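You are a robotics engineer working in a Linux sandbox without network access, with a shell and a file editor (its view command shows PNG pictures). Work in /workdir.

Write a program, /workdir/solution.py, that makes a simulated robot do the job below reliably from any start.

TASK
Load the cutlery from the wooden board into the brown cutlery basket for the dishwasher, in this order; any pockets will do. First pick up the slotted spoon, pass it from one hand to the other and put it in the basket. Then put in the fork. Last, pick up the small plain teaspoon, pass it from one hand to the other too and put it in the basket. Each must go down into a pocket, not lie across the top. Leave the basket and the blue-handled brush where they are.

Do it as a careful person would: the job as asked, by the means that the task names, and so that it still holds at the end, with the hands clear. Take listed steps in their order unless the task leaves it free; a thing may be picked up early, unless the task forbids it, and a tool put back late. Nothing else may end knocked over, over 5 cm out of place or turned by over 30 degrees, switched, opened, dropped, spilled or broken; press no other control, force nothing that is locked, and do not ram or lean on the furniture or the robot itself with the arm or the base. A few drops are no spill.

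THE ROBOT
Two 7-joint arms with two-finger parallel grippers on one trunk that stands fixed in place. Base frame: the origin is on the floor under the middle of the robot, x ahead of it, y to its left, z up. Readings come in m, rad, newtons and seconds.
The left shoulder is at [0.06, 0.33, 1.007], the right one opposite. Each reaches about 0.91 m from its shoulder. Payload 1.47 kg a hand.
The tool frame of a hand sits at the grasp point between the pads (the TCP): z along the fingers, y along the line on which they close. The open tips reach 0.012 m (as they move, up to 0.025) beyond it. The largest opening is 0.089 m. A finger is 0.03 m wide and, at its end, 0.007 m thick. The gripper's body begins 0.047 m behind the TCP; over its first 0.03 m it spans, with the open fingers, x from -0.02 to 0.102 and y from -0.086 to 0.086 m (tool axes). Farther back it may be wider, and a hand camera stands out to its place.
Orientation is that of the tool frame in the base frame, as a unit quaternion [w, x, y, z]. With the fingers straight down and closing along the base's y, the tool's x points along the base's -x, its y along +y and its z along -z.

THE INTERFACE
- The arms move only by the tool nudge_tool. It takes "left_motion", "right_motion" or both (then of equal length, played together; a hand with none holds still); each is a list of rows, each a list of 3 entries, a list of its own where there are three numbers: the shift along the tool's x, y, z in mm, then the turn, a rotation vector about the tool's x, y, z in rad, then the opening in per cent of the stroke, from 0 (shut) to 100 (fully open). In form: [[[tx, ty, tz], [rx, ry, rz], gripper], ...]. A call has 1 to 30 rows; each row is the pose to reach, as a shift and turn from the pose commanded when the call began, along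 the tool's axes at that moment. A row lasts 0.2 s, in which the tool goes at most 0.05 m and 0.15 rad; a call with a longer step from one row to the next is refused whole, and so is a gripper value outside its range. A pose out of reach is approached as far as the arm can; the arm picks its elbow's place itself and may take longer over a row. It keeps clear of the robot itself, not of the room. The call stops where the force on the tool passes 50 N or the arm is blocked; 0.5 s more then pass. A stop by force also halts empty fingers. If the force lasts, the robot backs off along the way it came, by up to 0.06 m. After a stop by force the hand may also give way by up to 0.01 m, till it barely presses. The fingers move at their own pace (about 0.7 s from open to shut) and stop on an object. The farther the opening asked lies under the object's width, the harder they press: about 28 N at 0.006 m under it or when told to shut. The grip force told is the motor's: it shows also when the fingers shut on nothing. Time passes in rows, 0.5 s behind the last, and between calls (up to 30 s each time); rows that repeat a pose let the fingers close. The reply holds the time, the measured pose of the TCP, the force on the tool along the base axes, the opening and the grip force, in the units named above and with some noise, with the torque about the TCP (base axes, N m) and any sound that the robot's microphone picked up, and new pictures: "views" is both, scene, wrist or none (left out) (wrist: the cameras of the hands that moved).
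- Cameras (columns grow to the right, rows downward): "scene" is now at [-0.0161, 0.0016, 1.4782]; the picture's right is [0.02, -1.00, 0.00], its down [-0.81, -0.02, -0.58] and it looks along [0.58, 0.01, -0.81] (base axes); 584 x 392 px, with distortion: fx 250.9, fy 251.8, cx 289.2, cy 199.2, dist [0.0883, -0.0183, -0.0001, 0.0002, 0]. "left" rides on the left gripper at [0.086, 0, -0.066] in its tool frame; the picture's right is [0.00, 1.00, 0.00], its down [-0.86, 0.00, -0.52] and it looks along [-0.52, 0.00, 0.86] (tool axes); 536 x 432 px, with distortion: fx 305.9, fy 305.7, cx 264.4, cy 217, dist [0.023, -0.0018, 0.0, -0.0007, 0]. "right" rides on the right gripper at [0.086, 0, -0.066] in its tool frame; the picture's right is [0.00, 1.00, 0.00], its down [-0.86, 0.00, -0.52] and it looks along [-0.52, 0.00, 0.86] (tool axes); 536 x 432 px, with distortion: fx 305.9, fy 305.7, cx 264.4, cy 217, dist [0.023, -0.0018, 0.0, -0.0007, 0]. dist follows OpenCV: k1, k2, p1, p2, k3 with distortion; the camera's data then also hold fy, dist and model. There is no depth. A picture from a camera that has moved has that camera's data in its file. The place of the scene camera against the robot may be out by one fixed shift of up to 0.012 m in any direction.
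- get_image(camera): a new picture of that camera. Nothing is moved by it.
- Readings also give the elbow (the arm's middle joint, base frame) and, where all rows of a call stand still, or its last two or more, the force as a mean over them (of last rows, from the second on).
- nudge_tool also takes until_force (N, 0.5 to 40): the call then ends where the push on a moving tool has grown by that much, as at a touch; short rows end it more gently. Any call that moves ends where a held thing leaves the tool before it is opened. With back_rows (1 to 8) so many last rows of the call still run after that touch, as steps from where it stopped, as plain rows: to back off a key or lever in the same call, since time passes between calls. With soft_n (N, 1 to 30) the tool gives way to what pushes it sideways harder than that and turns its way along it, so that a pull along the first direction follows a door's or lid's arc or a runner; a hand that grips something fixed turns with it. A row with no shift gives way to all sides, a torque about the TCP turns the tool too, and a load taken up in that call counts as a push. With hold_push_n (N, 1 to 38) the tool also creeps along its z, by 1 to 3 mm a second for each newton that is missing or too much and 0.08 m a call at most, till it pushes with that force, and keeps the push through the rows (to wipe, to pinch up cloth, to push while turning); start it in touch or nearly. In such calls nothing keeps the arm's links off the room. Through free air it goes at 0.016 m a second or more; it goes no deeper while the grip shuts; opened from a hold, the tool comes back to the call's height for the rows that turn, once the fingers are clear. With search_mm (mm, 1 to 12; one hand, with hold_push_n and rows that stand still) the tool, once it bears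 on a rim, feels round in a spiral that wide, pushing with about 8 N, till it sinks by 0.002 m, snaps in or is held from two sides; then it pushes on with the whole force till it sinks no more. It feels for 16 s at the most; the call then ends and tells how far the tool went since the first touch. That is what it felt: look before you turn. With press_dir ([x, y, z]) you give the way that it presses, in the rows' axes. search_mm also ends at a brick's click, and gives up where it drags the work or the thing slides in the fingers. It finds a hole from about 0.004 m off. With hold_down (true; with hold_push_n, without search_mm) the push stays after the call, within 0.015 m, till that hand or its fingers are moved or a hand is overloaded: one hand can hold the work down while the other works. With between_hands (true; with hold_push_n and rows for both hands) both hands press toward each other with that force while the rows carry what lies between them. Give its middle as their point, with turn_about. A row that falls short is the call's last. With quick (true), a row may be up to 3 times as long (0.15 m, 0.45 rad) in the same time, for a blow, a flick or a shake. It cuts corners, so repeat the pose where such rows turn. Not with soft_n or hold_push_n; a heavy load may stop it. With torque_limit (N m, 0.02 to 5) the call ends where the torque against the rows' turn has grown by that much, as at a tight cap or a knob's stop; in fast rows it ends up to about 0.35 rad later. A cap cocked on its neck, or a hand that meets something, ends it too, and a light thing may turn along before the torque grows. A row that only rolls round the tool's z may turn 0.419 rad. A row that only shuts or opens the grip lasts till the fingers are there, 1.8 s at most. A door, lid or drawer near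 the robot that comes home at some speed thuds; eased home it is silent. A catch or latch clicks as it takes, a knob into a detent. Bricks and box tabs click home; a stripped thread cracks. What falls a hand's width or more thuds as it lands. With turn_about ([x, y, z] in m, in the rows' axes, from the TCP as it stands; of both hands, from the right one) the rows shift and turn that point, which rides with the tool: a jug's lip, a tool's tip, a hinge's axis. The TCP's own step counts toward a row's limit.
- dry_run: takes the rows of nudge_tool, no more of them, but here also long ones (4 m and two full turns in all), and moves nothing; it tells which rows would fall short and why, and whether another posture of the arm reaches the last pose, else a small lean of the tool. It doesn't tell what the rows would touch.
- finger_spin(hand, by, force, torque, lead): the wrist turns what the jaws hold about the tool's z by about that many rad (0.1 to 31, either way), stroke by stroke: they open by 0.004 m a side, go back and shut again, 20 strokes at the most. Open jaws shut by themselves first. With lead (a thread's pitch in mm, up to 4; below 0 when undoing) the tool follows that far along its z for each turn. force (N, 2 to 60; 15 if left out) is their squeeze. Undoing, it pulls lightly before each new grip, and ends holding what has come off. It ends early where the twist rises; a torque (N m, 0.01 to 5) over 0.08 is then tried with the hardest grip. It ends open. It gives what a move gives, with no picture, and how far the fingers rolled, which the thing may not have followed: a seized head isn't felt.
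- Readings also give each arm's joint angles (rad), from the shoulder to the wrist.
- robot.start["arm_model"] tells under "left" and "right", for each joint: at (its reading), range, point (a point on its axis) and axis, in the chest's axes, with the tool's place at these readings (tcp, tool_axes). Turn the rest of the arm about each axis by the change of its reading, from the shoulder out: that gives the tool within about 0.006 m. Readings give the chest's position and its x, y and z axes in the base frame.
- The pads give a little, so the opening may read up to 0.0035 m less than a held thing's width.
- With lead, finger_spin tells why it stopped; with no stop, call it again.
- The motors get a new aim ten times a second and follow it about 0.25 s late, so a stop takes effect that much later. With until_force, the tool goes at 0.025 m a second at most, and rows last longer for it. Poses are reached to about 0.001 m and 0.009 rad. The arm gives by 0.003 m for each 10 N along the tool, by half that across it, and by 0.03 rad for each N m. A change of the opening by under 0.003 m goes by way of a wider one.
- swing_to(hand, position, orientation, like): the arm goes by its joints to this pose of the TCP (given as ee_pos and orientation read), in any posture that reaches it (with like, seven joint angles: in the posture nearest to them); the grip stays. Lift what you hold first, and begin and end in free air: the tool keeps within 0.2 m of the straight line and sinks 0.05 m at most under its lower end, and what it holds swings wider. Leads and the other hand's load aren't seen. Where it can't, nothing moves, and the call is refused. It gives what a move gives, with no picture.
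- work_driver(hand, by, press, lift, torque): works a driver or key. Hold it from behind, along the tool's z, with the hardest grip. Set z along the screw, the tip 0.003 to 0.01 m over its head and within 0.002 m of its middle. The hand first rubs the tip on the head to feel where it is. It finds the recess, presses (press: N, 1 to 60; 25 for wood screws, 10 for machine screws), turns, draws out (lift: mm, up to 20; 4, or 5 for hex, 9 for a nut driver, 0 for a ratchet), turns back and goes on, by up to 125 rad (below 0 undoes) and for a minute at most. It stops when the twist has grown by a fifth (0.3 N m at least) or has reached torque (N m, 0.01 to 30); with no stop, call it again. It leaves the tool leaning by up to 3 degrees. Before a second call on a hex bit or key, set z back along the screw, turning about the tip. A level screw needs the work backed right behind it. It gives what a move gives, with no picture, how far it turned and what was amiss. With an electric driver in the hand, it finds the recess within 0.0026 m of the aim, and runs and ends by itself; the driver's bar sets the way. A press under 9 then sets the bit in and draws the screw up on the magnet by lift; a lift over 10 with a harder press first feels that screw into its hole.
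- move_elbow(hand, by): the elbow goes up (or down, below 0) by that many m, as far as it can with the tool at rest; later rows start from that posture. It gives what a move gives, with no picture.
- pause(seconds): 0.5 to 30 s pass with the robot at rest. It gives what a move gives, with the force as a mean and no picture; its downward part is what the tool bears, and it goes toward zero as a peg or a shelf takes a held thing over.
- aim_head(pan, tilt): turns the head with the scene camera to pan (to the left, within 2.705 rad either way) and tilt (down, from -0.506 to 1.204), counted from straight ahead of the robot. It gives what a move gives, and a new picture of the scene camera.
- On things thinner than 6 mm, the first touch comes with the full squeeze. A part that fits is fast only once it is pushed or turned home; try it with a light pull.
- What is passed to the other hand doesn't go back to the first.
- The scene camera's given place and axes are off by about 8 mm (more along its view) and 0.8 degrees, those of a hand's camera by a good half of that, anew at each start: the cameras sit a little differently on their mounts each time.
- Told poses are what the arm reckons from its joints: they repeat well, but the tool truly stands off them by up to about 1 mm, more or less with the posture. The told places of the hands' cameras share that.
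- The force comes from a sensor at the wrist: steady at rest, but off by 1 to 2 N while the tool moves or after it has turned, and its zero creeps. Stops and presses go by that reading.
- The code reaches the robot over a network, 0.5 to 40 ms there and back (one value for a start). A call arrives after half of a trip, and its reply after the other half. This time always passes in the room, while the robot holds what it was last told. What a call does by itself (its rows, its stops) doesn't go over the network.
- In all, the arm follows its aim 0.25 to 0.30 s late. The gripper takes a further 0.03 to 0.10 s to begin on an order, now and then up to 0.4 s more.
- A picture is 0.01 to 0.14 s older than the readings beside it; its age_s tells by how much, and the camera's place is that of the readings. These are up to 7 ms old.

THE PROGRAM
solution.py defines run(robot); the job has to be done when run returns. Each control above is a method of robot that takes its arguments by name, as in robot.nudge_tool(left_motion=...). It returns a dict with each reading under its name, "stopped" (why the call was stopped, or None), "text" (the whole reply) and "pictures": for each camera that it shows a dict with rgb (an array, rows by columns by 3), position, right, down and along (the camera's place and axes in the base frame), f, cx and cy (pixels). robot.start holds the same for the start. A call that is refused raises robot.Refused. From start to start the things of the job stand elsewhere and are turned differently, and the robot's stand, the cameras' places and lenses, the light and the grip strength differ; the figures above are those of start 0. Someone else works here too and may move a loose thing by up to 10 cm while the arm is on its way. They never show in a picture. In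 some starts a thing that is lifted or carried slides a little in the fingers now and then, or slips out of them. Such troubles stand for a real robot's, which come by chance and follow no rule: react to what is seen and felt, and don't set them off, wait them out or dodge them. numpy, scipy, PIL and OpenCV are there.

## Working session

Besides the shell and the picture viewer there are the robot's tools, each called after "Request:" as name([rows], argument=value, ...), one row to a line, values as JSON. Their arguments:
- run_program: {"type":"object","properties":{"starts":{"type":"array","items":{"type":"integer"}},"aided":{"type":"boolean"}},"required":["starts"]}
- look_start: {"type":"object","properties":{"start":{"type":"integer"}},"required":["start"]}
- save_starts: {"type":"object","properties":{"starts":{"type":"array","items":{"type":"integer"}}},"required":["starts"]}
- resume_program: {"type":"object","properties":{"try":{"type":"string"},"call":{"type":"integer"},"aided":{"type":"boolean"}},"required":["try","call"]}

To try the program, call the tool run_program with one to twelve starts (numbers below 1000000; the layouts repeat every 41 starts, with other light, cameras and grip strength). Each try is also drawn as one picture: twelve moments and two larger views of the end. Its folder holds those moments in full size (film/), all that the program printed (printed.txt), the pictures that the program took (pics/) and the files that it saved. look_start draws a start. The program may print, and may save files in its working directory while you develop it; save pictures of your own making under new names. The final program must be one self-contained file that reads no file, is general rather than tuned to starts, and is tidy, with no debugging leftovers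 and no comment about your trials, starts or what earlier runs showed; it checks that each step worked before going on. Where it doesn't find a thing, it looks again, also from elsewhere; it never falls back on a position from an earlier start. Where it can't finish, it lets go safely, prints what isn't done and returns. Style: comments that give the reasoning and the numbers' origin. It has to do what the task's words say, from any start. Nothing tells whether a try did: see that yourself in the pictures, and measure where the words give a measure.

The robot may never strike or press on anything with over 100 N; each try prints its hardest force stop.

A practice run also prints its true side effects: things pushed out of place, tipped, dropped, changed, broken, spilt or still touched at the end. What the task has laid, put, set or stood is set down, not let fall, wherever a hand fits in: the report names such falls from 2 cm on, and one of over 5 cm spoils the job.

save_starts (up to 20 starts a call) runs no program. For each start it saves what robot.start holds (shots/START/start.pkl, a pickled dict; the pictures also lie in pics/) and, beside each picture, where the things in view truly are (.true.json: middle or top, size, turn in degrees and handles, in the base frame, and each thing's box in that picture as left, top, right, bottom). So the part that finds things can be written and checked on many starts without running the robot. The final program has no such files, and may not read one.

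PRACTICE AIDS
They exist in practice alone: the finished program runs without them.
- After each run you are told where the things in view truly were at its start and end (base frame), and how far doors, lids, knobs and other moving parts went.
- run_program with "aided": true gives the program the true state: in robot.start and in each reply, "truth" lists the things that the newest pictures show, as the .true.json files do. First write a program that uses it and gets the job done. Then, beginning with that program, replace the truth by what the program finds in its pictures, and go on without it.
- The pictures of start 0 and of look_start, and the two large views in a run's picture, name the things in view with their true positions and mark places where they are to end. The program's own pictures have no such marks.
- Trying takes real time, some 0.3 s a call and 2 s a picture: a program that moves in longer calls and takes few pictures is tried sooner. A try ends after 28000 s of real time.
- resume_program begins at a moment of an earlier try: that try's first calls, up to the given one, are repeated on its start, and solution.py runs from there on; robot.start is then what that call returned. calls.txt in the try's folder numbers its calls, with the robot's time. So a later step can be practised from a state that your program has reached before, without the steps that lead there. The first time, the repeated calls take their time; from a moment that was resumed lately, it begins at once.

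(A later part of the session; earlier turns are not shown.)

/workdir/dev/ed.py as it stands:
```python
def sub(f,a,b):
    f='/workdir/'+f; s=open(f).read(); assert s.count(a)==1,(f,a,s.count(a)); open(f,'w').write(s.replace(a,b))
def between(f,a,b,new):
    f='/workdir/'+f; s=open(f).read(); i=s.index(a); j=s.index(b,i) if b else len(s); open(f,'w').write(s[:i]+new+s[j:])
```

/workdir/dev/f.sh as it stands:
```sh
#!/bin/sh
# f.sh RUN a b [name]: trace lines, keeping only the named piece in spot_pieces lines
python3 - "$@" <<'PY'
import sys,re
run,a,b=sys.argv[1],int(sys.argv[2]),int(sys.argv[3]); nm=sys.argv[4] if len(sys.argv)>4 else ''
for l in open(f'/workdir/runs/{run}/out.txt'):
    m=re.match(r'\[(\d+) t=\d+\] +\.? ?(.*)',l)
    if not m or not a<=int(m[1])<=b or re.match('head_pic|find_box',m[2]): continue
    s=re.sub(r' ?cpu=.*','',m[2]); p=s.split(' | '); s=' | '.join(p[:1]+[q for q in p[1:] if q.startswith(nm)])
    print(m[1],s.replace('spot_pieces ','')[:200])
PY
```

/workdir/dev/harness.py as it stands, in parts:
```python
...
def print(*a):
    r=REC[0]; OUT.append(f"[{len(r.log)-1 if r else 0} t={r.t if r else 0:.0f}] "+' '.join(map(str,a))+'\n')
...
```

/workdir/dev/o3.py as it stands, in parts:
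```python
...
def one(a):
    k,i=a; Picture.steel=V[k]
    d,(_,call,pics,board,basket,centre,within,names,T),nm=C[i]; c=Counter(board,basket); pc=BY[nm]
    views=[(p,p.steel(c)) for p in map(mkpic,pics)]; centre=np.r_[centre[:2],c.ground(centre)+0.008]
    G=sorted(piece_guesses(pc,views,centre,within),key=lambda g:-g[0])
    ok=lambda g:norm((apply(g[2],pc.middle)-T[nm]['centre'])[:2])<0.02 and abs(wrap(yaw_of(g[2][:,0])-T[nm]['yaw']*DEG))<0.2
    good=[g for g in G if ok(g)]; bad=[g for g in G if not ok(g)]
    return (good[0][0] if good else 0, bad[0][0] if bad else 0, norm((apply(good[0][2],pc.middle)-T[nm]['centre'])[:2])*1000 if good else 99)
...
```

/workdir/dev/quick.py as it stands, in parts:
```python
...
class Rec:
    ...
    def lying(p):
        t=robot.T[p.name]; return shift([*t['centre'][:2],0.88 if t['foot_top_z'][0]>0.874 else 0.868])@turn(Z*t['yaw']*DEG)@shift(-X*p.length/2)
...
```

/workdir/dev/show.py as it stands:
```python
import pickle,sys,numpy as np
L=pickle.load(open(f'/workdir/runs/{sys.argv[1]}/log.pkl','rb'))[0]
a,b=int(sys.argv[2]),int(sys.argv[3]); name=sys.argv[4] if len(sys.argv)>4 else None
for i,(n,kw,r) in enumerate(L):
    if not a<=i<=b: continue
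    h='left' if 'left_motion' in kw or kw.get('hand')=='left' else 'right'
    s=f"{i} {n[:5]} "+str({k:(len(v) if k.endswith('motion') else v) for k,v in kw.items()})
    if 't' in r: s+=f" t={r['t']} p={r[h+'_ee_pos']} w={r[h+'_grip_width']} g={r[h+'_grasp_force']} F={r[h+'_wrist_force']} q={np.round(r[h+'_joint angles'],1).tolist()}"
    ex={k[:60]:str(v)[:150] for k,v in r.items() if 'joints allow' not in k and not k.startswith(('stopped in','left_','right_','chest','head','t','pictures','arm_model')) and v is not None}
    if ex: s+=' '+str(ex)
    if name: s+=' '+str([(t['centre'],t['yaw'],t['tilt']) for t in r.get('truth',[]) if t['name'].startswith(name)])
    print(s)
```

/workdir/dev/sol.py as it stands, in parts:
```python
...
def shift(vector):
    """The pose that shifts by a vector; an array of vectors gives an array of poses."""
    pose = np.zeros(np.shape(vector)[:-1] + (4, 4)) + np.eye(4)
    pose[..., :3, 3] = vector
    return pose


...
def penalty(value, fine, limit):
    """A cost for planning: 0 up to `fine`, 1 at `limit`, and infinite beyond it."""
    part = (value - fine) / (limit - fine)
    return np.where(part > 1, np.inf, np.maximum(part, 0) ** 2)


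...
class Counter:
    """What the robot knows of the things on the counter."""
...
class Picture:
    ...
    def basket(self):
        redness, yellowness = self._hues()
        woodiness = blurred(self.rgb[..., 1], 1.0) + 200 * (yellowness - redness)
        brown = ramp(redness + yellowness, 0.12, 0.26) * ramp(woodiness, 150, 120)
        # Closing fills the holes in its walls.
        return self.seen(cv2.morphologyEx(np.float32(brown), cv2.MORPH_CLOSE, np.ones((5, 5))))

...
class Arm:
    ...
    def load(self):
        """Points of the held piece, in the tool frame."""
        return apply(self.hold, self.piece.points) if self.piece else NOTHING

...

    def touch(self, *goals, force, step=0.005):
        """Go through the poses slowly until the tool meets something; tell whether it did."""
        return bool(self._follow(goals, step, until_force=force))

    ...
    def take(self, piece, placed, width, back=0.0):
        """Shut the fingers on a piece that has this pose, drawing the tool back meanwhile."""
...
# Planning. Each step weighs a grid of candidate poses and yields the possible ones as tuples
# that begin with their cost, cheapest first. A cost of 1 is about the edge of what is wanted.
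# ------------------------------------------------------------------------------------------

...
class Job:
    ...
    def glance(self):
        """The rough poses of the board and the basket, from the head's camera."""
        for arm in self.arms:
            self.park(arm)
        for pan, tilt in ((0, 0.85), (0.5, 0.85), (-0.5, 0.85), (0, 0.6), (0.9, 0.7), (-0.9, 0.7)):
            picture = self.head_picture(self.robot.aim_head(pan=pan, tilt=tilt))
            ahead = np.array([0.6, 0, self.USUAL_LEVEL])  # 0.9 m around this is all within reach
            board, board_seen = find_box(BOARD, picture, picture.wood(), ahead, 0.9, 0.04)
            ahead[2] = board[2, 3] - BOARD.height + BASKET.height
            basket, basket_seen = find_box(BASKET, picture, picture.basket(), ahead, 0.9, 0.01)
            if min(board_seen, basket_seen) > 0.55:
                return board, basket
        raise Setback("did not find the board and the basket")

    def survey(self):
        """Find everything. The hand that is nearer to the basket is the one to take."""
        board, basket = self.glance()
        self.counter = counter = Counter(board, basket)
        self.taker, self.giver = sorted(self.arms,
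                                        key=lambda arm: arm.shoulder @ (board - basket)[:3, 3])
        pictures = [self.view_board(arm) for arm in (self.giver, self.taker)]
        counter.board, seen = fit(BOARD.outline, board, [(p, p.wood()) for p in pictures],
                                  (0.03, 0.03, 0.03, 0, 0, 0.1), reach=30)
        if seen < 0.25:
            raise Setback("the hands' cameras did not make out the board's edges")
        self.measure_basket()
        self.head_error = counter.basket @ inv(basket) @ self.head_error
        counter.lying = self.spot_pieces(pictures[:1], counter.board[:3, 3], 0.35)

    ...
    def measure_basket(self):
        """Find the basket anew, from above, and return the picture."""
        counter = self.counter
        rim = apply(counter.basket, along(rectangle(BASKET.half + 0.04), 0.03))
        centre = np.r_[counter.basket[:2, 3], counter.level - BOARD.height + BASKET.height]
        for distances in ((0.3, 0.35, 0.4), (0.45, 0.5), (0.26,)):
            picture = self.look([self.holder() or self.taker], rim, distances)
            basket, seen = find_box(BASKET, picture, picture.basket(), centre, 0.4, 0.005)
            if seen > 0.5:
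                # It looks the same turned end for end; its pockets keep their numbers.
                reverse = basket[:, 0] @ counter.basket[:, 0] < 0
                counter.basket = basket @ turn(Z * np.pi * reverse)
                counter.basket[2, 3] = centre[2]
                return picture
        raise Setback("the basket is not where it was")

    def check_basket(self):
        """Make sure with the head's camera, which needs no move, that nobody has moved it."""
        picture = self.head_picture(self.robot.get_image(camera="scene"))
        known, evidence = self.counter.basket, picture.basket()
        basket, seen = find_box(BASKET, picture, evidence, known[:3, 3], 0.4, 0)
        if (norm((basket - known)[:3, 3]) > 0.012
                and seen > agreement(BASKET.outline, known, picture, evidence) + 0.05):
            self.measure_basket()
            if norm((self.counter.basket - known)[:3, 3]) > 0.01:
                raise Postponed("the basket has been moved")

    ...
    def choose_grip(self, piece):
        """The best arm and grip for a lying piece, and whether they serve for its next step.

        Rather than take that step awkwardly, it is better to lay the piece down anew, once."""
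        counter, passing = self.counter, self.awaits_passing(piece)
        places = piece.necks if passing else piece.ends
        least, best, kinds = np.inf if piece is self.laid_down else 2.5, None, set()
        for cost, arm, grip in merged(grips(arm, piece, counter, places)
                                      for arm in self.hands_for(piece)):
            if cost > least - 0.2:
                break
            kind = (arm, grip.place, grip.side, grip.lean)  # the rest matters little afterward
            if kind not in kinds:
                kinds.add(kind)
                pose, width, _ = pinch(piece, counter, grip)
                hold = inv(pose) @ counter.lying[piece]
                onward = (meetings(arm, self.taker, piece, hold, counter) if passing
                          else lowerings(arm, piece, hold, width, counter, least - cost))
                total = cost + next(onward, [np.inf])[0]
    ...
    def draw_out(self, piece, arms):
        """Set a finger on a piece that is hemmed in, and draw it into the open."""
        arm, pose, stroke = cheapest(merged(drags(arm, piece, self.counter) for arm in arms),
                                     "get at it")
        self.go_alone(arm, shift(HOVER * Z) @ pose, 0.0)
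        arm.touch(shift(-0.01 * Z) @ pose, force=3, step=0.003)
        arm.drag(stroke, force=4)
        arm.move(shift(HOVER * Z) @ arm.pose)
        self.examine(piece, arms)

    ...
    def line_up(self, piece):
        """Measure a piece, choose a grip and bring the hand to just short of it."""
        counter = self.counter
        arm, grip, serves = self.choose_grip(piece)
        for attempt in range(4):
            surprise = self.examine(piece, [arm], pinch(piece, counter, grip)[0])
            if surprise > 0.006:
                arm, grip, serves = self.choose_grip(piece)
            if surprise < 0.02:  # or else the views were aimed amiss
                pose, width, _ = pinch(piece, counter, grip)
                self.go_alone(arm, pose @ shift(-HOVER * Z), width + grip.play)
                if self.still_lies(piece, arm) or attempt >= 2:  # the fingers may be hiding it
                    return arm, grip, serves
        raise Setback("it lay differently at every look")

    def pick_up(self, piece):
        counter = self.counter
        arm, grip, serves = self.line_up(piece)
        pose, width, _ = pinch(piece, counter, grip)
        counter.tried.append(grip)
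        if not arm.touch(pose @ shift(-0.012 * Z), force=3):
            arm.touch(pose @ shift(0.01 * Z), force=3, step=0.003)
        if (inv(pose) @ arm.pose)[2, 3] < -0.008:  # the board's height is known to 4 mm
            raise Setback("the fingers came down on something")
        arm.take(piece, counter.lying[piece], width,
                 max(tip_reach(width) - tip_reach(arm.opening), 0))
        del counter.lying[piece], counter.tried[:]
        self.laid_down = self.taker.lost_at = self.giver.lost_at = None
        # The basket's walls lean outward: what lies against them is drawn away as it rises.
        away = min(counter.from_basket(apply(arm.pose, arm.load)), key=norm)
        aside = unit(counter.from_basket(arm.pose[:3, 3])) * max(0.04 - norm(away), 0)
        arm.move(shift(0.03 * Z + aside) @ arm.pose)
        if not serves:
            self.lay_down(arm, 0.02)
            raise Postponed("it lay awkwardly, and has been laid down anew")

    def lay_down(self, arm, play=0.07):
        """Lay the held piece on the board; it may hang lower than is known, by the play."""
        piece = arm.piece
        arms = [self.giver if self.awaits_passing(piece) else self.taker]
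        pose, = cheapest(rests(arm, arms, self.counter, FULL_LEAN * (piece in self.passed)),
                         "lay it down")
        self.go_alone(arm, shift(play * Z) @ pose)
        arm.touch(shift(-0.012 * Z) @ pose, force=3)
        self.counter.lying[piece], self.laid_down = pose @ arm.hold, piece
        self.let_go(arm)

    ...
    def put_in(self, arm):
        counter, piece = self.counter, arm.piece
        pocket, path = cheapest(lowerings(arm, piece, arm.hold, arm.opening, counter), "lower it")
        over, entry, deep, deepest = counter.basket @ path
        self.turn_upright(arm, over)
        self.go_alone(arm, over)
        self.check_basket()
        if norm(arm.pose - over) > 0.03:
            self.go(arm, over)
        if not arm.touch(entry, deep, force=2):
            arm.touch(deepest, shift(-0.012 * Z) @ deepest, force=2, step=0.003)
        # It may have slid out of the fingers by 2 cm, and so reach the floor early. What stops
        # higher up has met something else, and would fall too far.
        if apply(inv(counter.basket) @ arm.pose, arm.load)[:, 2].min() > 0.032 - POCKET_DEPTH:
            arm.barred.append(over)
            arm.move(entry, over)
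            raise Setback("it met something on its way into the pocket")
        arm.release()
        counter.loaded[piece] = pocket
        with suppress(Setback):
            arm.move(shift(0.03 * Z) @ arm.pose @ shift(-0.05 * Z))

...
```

Request:
run_program(starts=[92,93,94,95,96,97,98,99,100,101], aided=true)

```text
start 92: the program ran to its end; ended at 286 s after 161 calls; force stops 0; side effects: none; picture: runs/024_start92/film.png
truly, at the start (base frame, m): slotted spoon middle [0.428, -0.126, 0.89], turned 18.0 degrees; cutlery basket middle [0.502, 0.394, 0.934], turned 179.0 degrees; fork middle [0.587, 0.004, 0.89], turned -160.0 degrees; teaspoon middle [0.535, -0.22, 0.887], turned 0.0 degrees; large wooden board middle [0.555, -0.21, 0.874], turned -90.0 degrees; dish brush middle [0.555, -0.34, 0.9], turned 0.0 degrees
truly, at the end (base frame, m): slotted spoon middle [0.558, 0.365, 0.954], turned -124.0 degrees; cutlery basket middle [0.502, 0.394, 0.934], turned 179.0 degrees; fork middle [0.543, 0.542, 0.933], turned -59.0 degrees; teaspoon middle [0.45, 0.561, 0.935], turned -50.0 degrees
truly, parts that move: left bench cupboard door turns from 0 (shut) to 108 (open) degrees: 0 at the start, 0 to 0 on the way, 0 at the end; top bench drawer unit drawer slides from 0 (shut) to 475 (open) mm: 0 at the start, 0 to 0 on the way, 0 at the end; green wash button slides from 0 (shut) to 4 (open) mm: -0 at the start, -0 to -0 on the way, -0 at the end; belt switch turns from 0 (shut) to 50 (open) degrees: 0 at the start, 0 to 0 on the way, 0 at the end; red stop button slides from 0 (shut) to 4 (open) mm: -0 at the start, -0 to -0 on the way, -0 at the end; main switch turns from 0 (shut) to 90 (open) degrees: 0 at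 the start, 0 to 0 on the way, 0 at the end; second bench drawer unit drawer slides from 0 (shut) to 475 (open) mm: 0 at the start, 0 to 0 on the way, 0 at the end; right bench cupboard door turns from 0 (shut) to 108 (open) degrees: 0 at the start, 0 to 0 on the way, 0 at the end

start 93: the program ran to its end; ended at 323 s after 191 calls; force stops 0; side effects: none; picture: runs/024_start93/film.png
truly, at the start (base frame, m): slotted spoon middle [0.541, -0.198, 0.89], turned 13.0 degrees; cutlery basket middle [0.488, 0.255, 0.934], turned -42.0 degrees; fork middle [0.45, -0.068, 0.89], turned 147.0 degrees; teaspoon middle [0.57, -0.289, 0.887], turned 0.0 degrees
truly, at the end (base frame, m): slotted spoon middle [0.55, 0.256, 0.948], turned 81.0 degrees; cutlery basket middle [0.488, 0.255, 0.934], turned -42.0 degrees; fork middle [0.566, 0.373, 0.959], turned -42.0 degrees; teaspoon middle [0.476, 0.161, 0.937], turned 94.0 degrees
truly, parts that move: right bench cupboard door turns from 0 (shut) to 108 (open) degrees: 0 at the start, 0 to 0 on the way, 0 at the end; top bench drawer unit drawer slides from 0 (shut) to 475 (open) mm: 0 at the start, 0 to 0 on the way, 0 at the end; left bench cupboard door turns from 0 (shut) to 108 (open) degrees: 0 at the start, 0 to 0 on the way, 0 at the end; red stop button slides from 0 (shut) to 4 (open) mm: -0 at the start, -0 to -0 on the way, -0 at the end; second bench drawer unit drawer slides from 0 (shut) to 475 (open) mm: 0 at the start, 0 to 0 on the way, 0 at the end; green wash button slides from 0 (shut) to 4 (open) mm: -0 at the start, -0 to -0 on the way, -0 at the end; belt switch turns from 0 (shut) to 50 (open) degrees: 0 at the start, 0 to 0 on the way, 0 at the end

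start 94: the program ran to its end; ended at 290 s after 163 calls; force stops 0; side effects: none; picture: runs/024_start94/film.png
truly, at the start (base frame, m): slotted spoon middle [0.589, -0.048, 0.89], turned 178.0 degrees; cutlery basket middle [0.581, 0.311, 0.934], turned -85.0 degrees; fork middle [0.461, -0.033, 0.89], turned 93.0 degrees; teaspoon middle [0.567, -0.22, 0.887], turned 0.0 degrees; large wooden board middle [0.587, -0.21, 0.874], turned -90.0 degrees
truly, at the end (base frame, m): slotted spoon middle [0.544, 0.276, 0.949], turned -135.0 degrees; cutlery basket middle [0.581, 0.311, 0.934], turned -85.0 degrees; fork middle [0.521, 0.358, 0.945], turned 95.0 degrees; teaspoon middle [0.606, 0.368, 0.94], turned -63.0 degrees
truly, parts that move: left bench cupboard door turns from 0 (shut) to 108 (open) degrees: 0 at the start, 0 to 0 on the way, 0 at the end; top bench drawer unit drawer slides from 0 (shut) to 475 (open) mm: 0 at the start, 0 to 0 on the way, 0 at the end; second bench drawer unit drawer slides from 0 (shut) to 475 (open) mm: 0 at the start, 0 to 0 on the way, 0 at the end; right bench cupboard door turns from 0 (shut) to 108 (open) degrees: 0 at the start, 0 to 0 on the way, 0 at the end; red stop button slides from 0 (shut) to 4 (open) mm: -0 at the start, -0 to -0 on the way, -0 at the end; green wash button slides from 0 (shut) to 4 (open) mm: -0 at the start, -0 to -0 on the way, -0 at the end

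start 95: the program ran to its end; ended at 233 s after 132 calls; force stops 0; side effects: none; picture: runs/024_start95/film.png
truly, at the start (base frame, m): slotted spoon middle [0.657, -0.007, 0.89], turned -147.0 degrees; cutlery basket middle [0.598, 0.453, 0.934], turned 50.0 degrees; fork middle [0.524, 0.131, 0.89], turned -25.0 degrees; teaspoon middle [0.62, -0.12, 0.887], turned 0.0 degrees
truly, at the end (base frame, m): slotted spoon middle [0.596, 0.394, 0.951], turned -1.0 degrees; cutlery basket middle [0.598, 0.453, 0.934], turned 50.0 degrees; fork middle [0.583, 0.509, 0.946], turned -38.0 degrees; teaspoon middle [0.528, 0.583, 0.94], turned -151.0 degrees
truly, parts that move: top bench drawer unit drawer slides from 0 (shut) to 475 (open) mm: 0 at the start, 0 to 0 on the way, 0 at the end; second bench drawer unit drawer slides from 0 (shut) to 475 (open) mm: 0 at the start, 0 to 0 on the way, 0 at the end; belt switch turns from 0 (shut) to 50 (open) degrees: 0 at the start, 0 to 0 on the way, 0 at the end; main switch turns from 0 (shut) to 90 (open) degrees: 0 at the start, 0 to 0 on the way, 0 at the end; left bench cupboard door turns from 0 (shut) to 108 (open) degrees: 0 at the start, 0 to 0 on the way, 0 at the end

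start 96: the program ran to its end; ended at 233 s after 127 calls; force stops 0; side effects: none; picture: runs/024_start96/film.png
truly, at the start (base frame, m): slotted spoon middle [0.679, -0.111, 0.89], turned -175.0 degrees; cutlery basket middle [0.633, 0.431, 0.934], turned 22.0 degrees; fork middle [0.51, 0.025, 0.89], turned -74.0 degrees; teaspoon middle [0.673, -0.17, 0.887], turned 0.0 degrees
truly, at the end (base frame, m): slotted spoon middle [0.606, 0.375, 0.948], turned -34.0 degrees; cutlery basket middle [0.633, 0.431, 0.934], turned 22.0 degrees; fork middle [0.621, 0.585, 0.936], turned -44.0 degrees; teaspoon middle [0.52, 0.568, 0.935], turned -20.0 degrees
truly, parts that move: top bench drawer unit drawer slides from 0 (shut) to 475 (open) mm: 0 at the start, 0 to 0 on the way, 0 at the end; second bench drawer unit drawer slides from 0 (shut) to 475 (open) mm: 0 at the start, 0 to 0 on the way, 0 at the end; red stop button slides from 0 (shut) to 4 (open) mm: -0 at the start, -0 to -0 on the way, -0 at the end; left bench cupboard door turns from 0 (shut) to 108 (open) degrees: 0 at the start, 0 to 0 on the way, 0 at the end; green wash button slides from 0 (shut) to 4 (open) mm: -0 at the start, -0 to -0 on the way, -0 at the end; belt switch turns from 0 (shut) to 50 (open) degrees: 0 at the start, 0 to 0 on the way, 0 at the end; main switch turns from 0 (shut) to 90 (open) degrees: 0 at the start, 0 to 0 on the way, 0 at the end

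start 97: the program ran to its end; ended at 237 s after 131 calls; force stops 0; side effects: none; picture: runs/024_start97/film.png
truly, at the start (base frame, m): slotted spoon middle [0.405, -0.124, 0.89], turned -82.0 degrees; cutlery basket middle [0.607, 0.303, 0.934], turned -61.0 degrees; fork middle [0.517, -0.03, 0.89], turned -94.0 degrees; teaspoon middle [0.57, -0.178, 0.887], turned 0.0 degrees; large wooden board middle [0.59, -0.168, 0.874], turned -90.0 degrees
truly, at the end (base frame, m): slotted spoon middle [0.581, 0.306, 0.961], turned 179.0 degrees; cutlery basket middle [0.607, 0.303, 0.934], turned -61.0 degrees; fork middle [0.515, 0.225, 0.957], turned 74.0 degrees; teaspoon middle [0.705, 0.404, 0.937], turned 33.0 degrees
truly, parts that move: top bench drawer unit drawer slides from 0 (shut) to 475 (open) mm: 0 at the start, 0 to 0 on the way, 0 at the end; left bench cupboard door turns from 0 (shut) to 108 (open) degrees: 0 at the start, 0 to 0 on the way, 0 at the end; red stop button slides from 0 (shut) to 4 (open) mm: -0 at the start, -0 to -0 on the way, -0 at the end; green wash button slides from 0 (shut) to 4 (open) mm: -0 at the start, -0 to -0 on the way, -0 at the end; belt switch turns from 0 (shut) to 50 (open) degrees: 0 at the start, 0 to 0 on the way, 0 at the end; main switch turns from 0 (shut) to 90 (open) degrees: 0 at the start, 0 to 0 on the way, 0 at the end; second bench drawer unit drawer slides from 0 (shut) to 475 (open) mm: 0 at the start, 0 to 0 on the way, 0 at the end

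start 98: the program ran to its end; ended at 263 s after 144 calls; force stops 0; side effects: none; picture: runs/024_start98/film.png
truly, at the start (base frame, m): slotted spoon middle [0.59, -0.081, 0.89], turned 166.0 degrees; cutlery basket middle [0.606, 0.416, 0.934], turned -23.0 degrees; fork middle [0.422, 0.004, 0.89], turned 91.0 degrees; teaspoon middle [0.537, -0.17, 0.887], turned 0.0 degrees
truly, at the end (base frame, m): slotted spoon middle [0.585, 0.401, 0.962], turned -136.0 degrees; cutlery basket middle [0.606, 0.416, 0.934], turned -23.0 degrees; fork middle [0.642, 0.556, 0.959], turned -22.0 degrees; teaspoon middle [0.597, 0.241, 0.935], turned 94.0 degrees
truly, parts that move: left bench cupboard door turns from 0 (shut) to 108 (open) degrees: 0 at the start, 0 to 0 on the way, 0 at the end; top bench drawer unit drawer slides from 0 (shut) to 475 (open) mm: 0 at the start, 0 to 0 on the way, 0 at the end; green wash button slides from 0 (shut) to 4 (open) mm: -0 at the start, -0 to -0 on the way, -0 at the end; belt switch turns from 0 (shut) to 50 (open) degrees: 0 at the start, 0 to 0 on the way, 0 at the end; main switch turns from 0 (shut) to 90 (open) degrees: 0 at the start, 0 to 0 on the way, 0 at the end; second bench drawer unit drawer slides from 0 (shut) to 475 (open) mm: 0 at the start, 0 to 0 on the way, 0 at the end; right bench cupboard door turns from 0 (shut) to 108 (open) degrees: 0 at the start, 0 to 0 on the way, 0 at the end

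start 99: the program ran to its end; ended at 233 s after 131 calls; force stops 0; side effects: none; picture: runs/024_start99/film.png
truly, at the start (base frame, m): slotted spoon middle [0.559, -0.055, 0.89], turned 33.0 degrees; cutlery basket middle [0.676, 0.23, 0.934], turned -90.0 degrees; fork middle [0.532, 0.099, 0.89], turned 175.0 degrees; teaspoon middle [0.666, -0.17, 0.887], turned 0.0 degrees
truly, at the end (base frame, m): slotted spoon middle [0.602, 0.293, 0.956], turned -23.0 degrees; cutlery basket middle [0.676, 0.23, 0.934], turned -90.0 degrees; fork middle [0.617, 0.18, 0.944], turned -117.0 degrees; teaspoon middle [0.517, 0.286, 0.931], turned -27.0 degrees
truly, parts that move: left bench cupboard door turns from 0 (shut) to 108 (open) degrees: 0 at the start, 0 to 0 on the way, 0 at the end; top bench drawer unit drawer slides from 0 (shut) to 475 (open) mm: 0 at the start, 0 to 0 on the way, 0 at the end

start 100: the program ran to its end; ended at 350 s after 222 calls; force stops 0; side effects: none; picture: runs/024_start100/film.png
truly, at the start (base frame, m): slotted spoon middle [0.518, -0.1, 0.89], turned 166.0 degrees; cutlery basket middle [0.639, 0.403, 0.934], turned -145.0 degrees; fork middle [0.487, 0.023, 0.89], turned -12.0 degrees; teaspoon middle [0.62, -0.237, 0.887], turned 0.0 degrees
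truly, at the end (base frame, m): slotted spoon middle [0.634, 0.355, 0.947], turned -27.0 degrees; cutlery basket middle [0.653, 0.414, 0.934], turned -150.0 degrees; fork middle [0.622, 0.545, 0.943], turned -120.0 degrees; teaspoon middle [0.527, 0.523, 0.93], turned -27.0 degrees
truly, parts that move: left bench cupboard door turns from 0 (shut) to 108 (open) degrees: 0 at the start, 0 to 0 on the way, 0 at the end; right bench cupboard door turns from 0 (shut) to 108 (open) degrees: 0 at the start, 0 to 0 on the way, 0 at the end; top bench drawer unit drawer slides from 0 (shut) to 475 (open) mm: 0 at the start, 0 to 0 on the way, 0 at the end; red stop button slides from 0 (shut) to 4 (open) mm: -0 at the start, -0 to -0 on the way, -0 at the end; green wash button slides from 0 (shut) to 4 (open) mm: -0 at the start, -0 to -0 on the way, -0 at the end; belt switch turns from 0 (shut) to 50 (open) degrees: 0 at the start, 0 to 0 on the way, 0 at the end; second bench drawer unit drawer slides from 0 (shut) to 475 (open) mm: 0 at the start, 0 to 0 on the way, 0 at the end

start 101: the program ran to its end; ended at 333 s after 175 calls; force stops 0; side effects: none; picture: runs/024_start101/film.png
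truly, at the start (base frame, m): slotted spoon middle [0.585, -0.203, 0.89], turned -150.0 degrees; cutlery basket middle [0.655, 0.293, 0.934], turned -75.0 degrees; fork middle [0.593, -0.109, 0.89], turned -180.0 degrees; teaspoon middle [0.62, -0.33, 0.887], turned 0.0 degrees
truly, at the end (base frame, m): slotted spoon middle [0.606, 0.251, 0.949], turned -9.0 degrees; cutlery basket middle [0.655, 0.293, 0.934], turned -75.0 degrees; fork middle [0.599, 0.302, 0.959], turned -74.0 degrees; teaspoon middle [0.527, 0.237, 0.932], turned -137.0 degrees
truly, parts that move: right bench cupboard door turns from 0 (shut) to 108 (open) degrees: 0 at the start, 0 to 0 on the way, 0 at the end; top bench drawer unit drawer slides from 0 (shut) to 475 (open) mm: 0 at the start, 0 to 0 on the way, 0 at the end; left bench cupboard door turns from 0 (shut) to 108 (open) degrees: 0 at the start, 0 to 0 on the way, 0 at the end; second bench drawer unit drawer slides from 0 (shut) to 475 (open) mm: 0 at the start, 0 to 0 on the way, 0 at the end
```

```bash
cd /workdir; python3 dev/sum.py 024; cat > dev/bm.py <<'E'
import pickle,sys,glob,numpy as np
# calls in which the basket moved
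for pat in sys.argv[1:]:
  for d in sorted(glob.glob(f'/workdir/runs/{pat}_start*')):
    try: L=pickle.load(open(d+'/log.pkl','rb'))[0]
    except Exception: continue
    last=None; s=[]
    for i,(n,kw,r) in enumerate(L):
        for t in r.get('truth',[]):
            if t['name']=='cutlery basket':
                c=np.array(t['centre'])
                if last is not None and np.linalg.norm(c-last)>0.0025: s.append(f"{i}:{np.linalg.norm(c-last)*1000:.0f}mm")
                last=c
    if s: print(d[14:],s)
E
python3 dev/bm.py 02?
```

```text
024_start92 43s:slipR 96s:OK 121f:OK 158t:OK 
024_start93 44s:slipR 95s:OK 119f:OK 150t:slipL 189t:STRAY 
024_start94 41s:slipR 92s:OK 118f:OK 161t:OK 
024_start95 62s:OK 87f:OK 130t:OK 
024_start96 62s:OK 87f:OK 125t:OK 
024_start97 62s:OK 92f:OK 129t:OK 
024_start98 64s:OK 105f:OK 142t:OK 
024_start99 61s:OK 91f:OK 128t:OK 
024_start100 63s:OK 81f:relay 96f:slipL 135f:OK <150 teaspoon: it is not where it was> 174t:slipR 220t:OK 
024_start101 62s:OK 87f:OK 114t:slipL 147t:relay 173t:OK 
021_start12 ['220:5mm']
021_start5 ['254:4mm']
023_start84 ['169:5mm']
024_start100 ['130:18mm']
```

```bash
cd /workdir; sh dev/f.sh 024_start100 63 136 fork | cut -c1-150;  python3 dev/show.py 024_start100 120 133 fork | sed 's/q=\[[^]]*\]//; s/stopped in row \([0-9]*\)[^}]*/row \1/' | cut -c1-260
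```

```text
63 measure_basket 
63 views 1
63 slotted spoon: in the basket
63 choose_grip left place 0.085 side/lean/cant [0.0, 0.0, 0.0] play 0.018
69 views 2 | fork [486, 23, 889] yaw -12 pitch 1 roll 1 err [-1, 0, -1] -0 tilt 1
72 still_lies True
73 touch left hit=False left [0, 0, 0] w=24.8
74 touch left hit=True left [1, 0, 11] w=24.8
75 take left fork w=7.6 at [485, 24, 905]
79 touch left hit=True left [0, 0, 12] w=7.6
81 lay_down 
81 fork: it lay awkwardly, and has been laid down anew
81 choose_grip left place 0.15 side/lean/cant [0.0, 12.0, 0.0] play 0.018
87 views 2 | fork [640, 15, 889] yaw -60 pitch 1 roll -2 err [0, 1, 0] -0 tilt 5
90 still_lies True
91 touch left hit=False left [0, -1, 0] w=40.8
92 touch left hit=True left [-1, 0, 10] w=40.8
93 take left fork w=21.6 at [675, -45, 908]
96 fork: it slipped out of the left hand
103 views 1 | fork [646, 25, 888] yaw -75 pitch 0 roll 0 err [1, 0, 0] -1 tilt 4
112 views 2 | fork [645, 25, 889] yaw -74 pitch 3 roll -1 err [0, 0, 1] -0 tilt 4
112 choose_grip left place 0.15 side/lean/cant [0.0, 0.0, 10.0] play 0.018
118 views 2 | fork [645, 25, 889] yaw -74 pitch 2 roll -0 err [0, 0, 1] 0 tilt 4
121 still_lies True
122 touch left hit=False left [0, 1, 0] w=40.0
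123 touch left hit=True left [0, 0, 10] w=40.0
124 take left fork w=21.6 at [658, -38, 908]
125 turn_upright 
129 touch left hit=False left [0, 0, -1] w=21.6
130 touch left hit=True left [-35, -1, 9] w=2.0
132 put_in {'slotted spoon': 3, 'fork': 6}
135 measure_basket 
135 views 1
135 fork: in the basket
135 choose_grip right place 0.072 side/lean/cant [0.0, 0.0, 0.0] play 0.018
120 nudge {'left_motion': 6} t=209.1 p=[0.6537, -0.0391, 0.9428] w=0.04 g=0.0 F=[-0.4, 0.5, -1.0]  [([0.645, 0.025, 0.888], -74.0, 4)]
121 get_i {'camera': 'left'} [([0.645, 0.025, 0.888], -74.0, 4)]
122 nudge {'left_motion': 5, 'until_force': 3} t=211.4 p=[0.658, -0.038, 0.9203] w=0.04 g=0.1 F=[-0.2, -0.1, 0.1]  [([0.645, 0.025, 0.888], -74.0, 4)]
123 nudge {'left_motion': 8, 'until_force': 3} t=213.3 p=[0.6592, -0.0377, 0.9081] w=0.04 g=0.0 F=[0.2, 0.5, -0.1]  {'stopped': "row 7} [([0.645, 0.025, 0.888], -74.0, 4)]
124 nudge {'left_motion': 5} t=215.5 p=[0.6584, -0.0379, 0.9082] w=0.0216 g=27.2 F=[0.3, 0.1, 0.2]  [([0.648, 0.025, 0.888], -77.0, 2)]
125 nudge {'left_motion': 1} t=216.4 p=[0.6583, -0.0379, 0.9384] w=0.0216 g=26.8 F=[0.4, 0.5, -0.2]  [([0.648, 0.025, 0.918], -77.0, 2)]
126 dry_r {'left_motion': 19} {'every row is in reach': ''} [([0.648, 0.025, 0.918], -77.0, 2)]
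127 nudge {'left_motion': 23} t=221.8 p=[0.5983, 0.5265, 1.1839] w=0.0216 g=26.7 F=[1.0, 2.3, 1.0]  [([0.605, 0.53, 1.116], -64.0, 76)]
128 get_i {'camera': 'scene'} [([0.605, 0.53, 1.116], -64.0, 76)]
129 nudge {'left_motion': 25, 'until_force': 2} t=227.4 p=[0.5901, 0.5305, 1.0631] w=0.0216 g=26.7 F=[0.4, -0.3, -0.1]  [([0.597, 0.534, 0.996], -63.0, 76)]
130 nudge {'left_motion': 18, 'until_force': 2} t=229.2 p=[0.5884, 0.531, 1.0496] w=0.002 g=22.8 F=[-1.3, 0.0, 0.3]  {'stopped': "row 6} [([0.614, 0.554, 0.964], -128.0, 61)]
131 nudge {'left_motion': 2} t=230.3 p=[0.5885, 0.5319, 1.0496] w=0.02 g=0.1 F=[-0.5, 0.1, -0.1]  [([0.622, 0.546, 0.943], -121.0, 59)]
132 nudge {'left_motion': 2} t=231.3 p=[0.5525, 0.5614, 1.095] w=0.02 g=0.1 F=[0.4, 0.0, -0.1]  [([0.622, 0.546, 0.943], -121.0, 59)]
133 dry_r {'left_motion': 22} {'every row is in reach': ''} [([0.622, 0.546, 0.943], -121.0, 59)]
```

```bash
cd /workdir; python3 - <<'E'
import sys; sys.path.insert(0,'dev')
from ed import *
A='src/40_arm.py'; J='src/60_job.py'; P='src/50_plan.py'; V='src/30_vision.py'
sub(A,'''    def touch(self, *goals, force, step=0.005):
        """Go through the poses slowly until the tool meets something; tell whether it did."""
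''','''    def touch(self, *goals, force=3, step=0.005):
        """Go through the poses slowly until the tool meets something; tell whether it did.

        The force reads up to 2 N off in motion, so 3 N is a sure touch. A stop takes effect
        about a row late, so shorter steps make a softer one."""
''')
sub(J,'''        arm.touch(shift(-0.01 * Z) @ pose, force=3, step=0.003)
''','''        arm.touch(shift(-0.01 * Z) @ pose, step=0.003)
''')
sub(J,'''        if not arm.touch(pose @ shift(-0.012 * Z), force=3):
            arm.touch(pose @ shift(0.01 * Z), force=3, step=0.003)
''','''        if not arm.touch(pose @ shift(-0.012 * Z)):
            arm.touch(pose @ shift(0.01 * Z), step=0.003)
''')
sub(J,'''        arm.take(piece, counter.lying[piece], width,
''','''        # The tips swing forward as they shut; the hand draws back by as much.
        arm.take(piece, counter.lying[piece], width,
''')
sub(J,'''        arm.touch(shift(-0.012 * Z) @ pose, force=3)
''','''        arm.touch(shift(-0.012 * Z) @ pose)
''')
sub(J,'''        if not arm.touch(entry, deep, force=2):
''','''        # The basket is light and slides easily, so the least force that can be felt ends the way.
        if not arm.touch(entry, deep, force=2):
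''')
sub(J,'''        if norm(arm.pose - over) > 0.03:
''','''        if norm(arm.pose - over) > 0.03:  # the hand went off to measure the basket
''')
sub(J,'''            if min(board_seen, basket_seen) > 0.55:
''','''            if min(board_seen, basket_seen) > 0.55:  # more than two sides, which a corner has too
''')
sub(J,'''        if seen < 0.25:
''','''        if seen < 0.25:  # so near, a view may hold little more than one of the four edges
''')
sub(J,'''            if seen > 0.5:
''','''            if seen > 0.5:  # what the hand holds may hide a good part
''')
sub(J,'''        """Make sure with the head's camera, which needs no move, that nobody has moved it."""
''','''        """Make sure that nobody has moved the basket. The head's camera needs no move for that,
        but is only good to three pixels or 12 mm; in doubt, a hand's camera decides."""
''')
sub(J,'''            if surprise > 0.006:
''','''            if surprise > 0.006:  # about the room that a grip leaves beside the fingers
''')
sub(J,'''            if cost > least - 0.2:
''','''            if cost > least - 0.2:  # none of the rest can be much better
''')
sub(P,'''# that begin with their cost, cheapest first. A cost of 1 is about the edge of what is wanted.
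''','''# that begin with their cost, cheapest first. A cost of 1 is about the edge of what is wanted;
# the weights only rank what is possible, and the limits in penalty() rule out what is not.
''')
E
sh dev/mk.sh; awk 'length>100{print FILENAME":"FNR": "length" "$0}' src/*.py
python3 - <<'E'
import ast,re,collections
s=open('/workdir/dev/sol.py').read(); t=ast.parse(s)
names=collections.Counter(re.findall(r'\w+',re.sub(r'#.*','',s)))
for n in ast.walk(t):
    if isinstance(n,(ast.FunctionDef,ast.ClassDef)) and names[n.name]<2: print('unused',n.name)
    if isinstance(n,ast.Name) and isinstance(n.ctx,ast.Store) and names[n.id]<2: print('unused var',n.id)
    if isinstance(n,ast.Attribute) and isinstance(n.ctx,ast.Store) and names[n.attr]<2: print('unused attr',n.attr)
    if isinstance(n,ast.alias) and names[n.asname or n.name]<2: print('unused import',n.name)
    if isinstance(n,ast.FunctionDef):
        used={m.id for m in ast.walk(n) if isinstance(m,ast.Name) and isinstance(m.ctx,ast.Load)}
        for a in n.args.args:
            if a.arg not in used and a.arg!='self': print('arg',n.name,a.arg)
        for m in ast.walk(n):
            if isinstance(m,ast.Name) and isinstance(m.ctx,ast.Store) and m.id not in used and m.id!='_': print('local',n.name,m.id)
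E
cat src/*.py > solution.py; wc solution.py
```

```text
arg finger_outline _eye
 1625 10266 82650 solution.py
```

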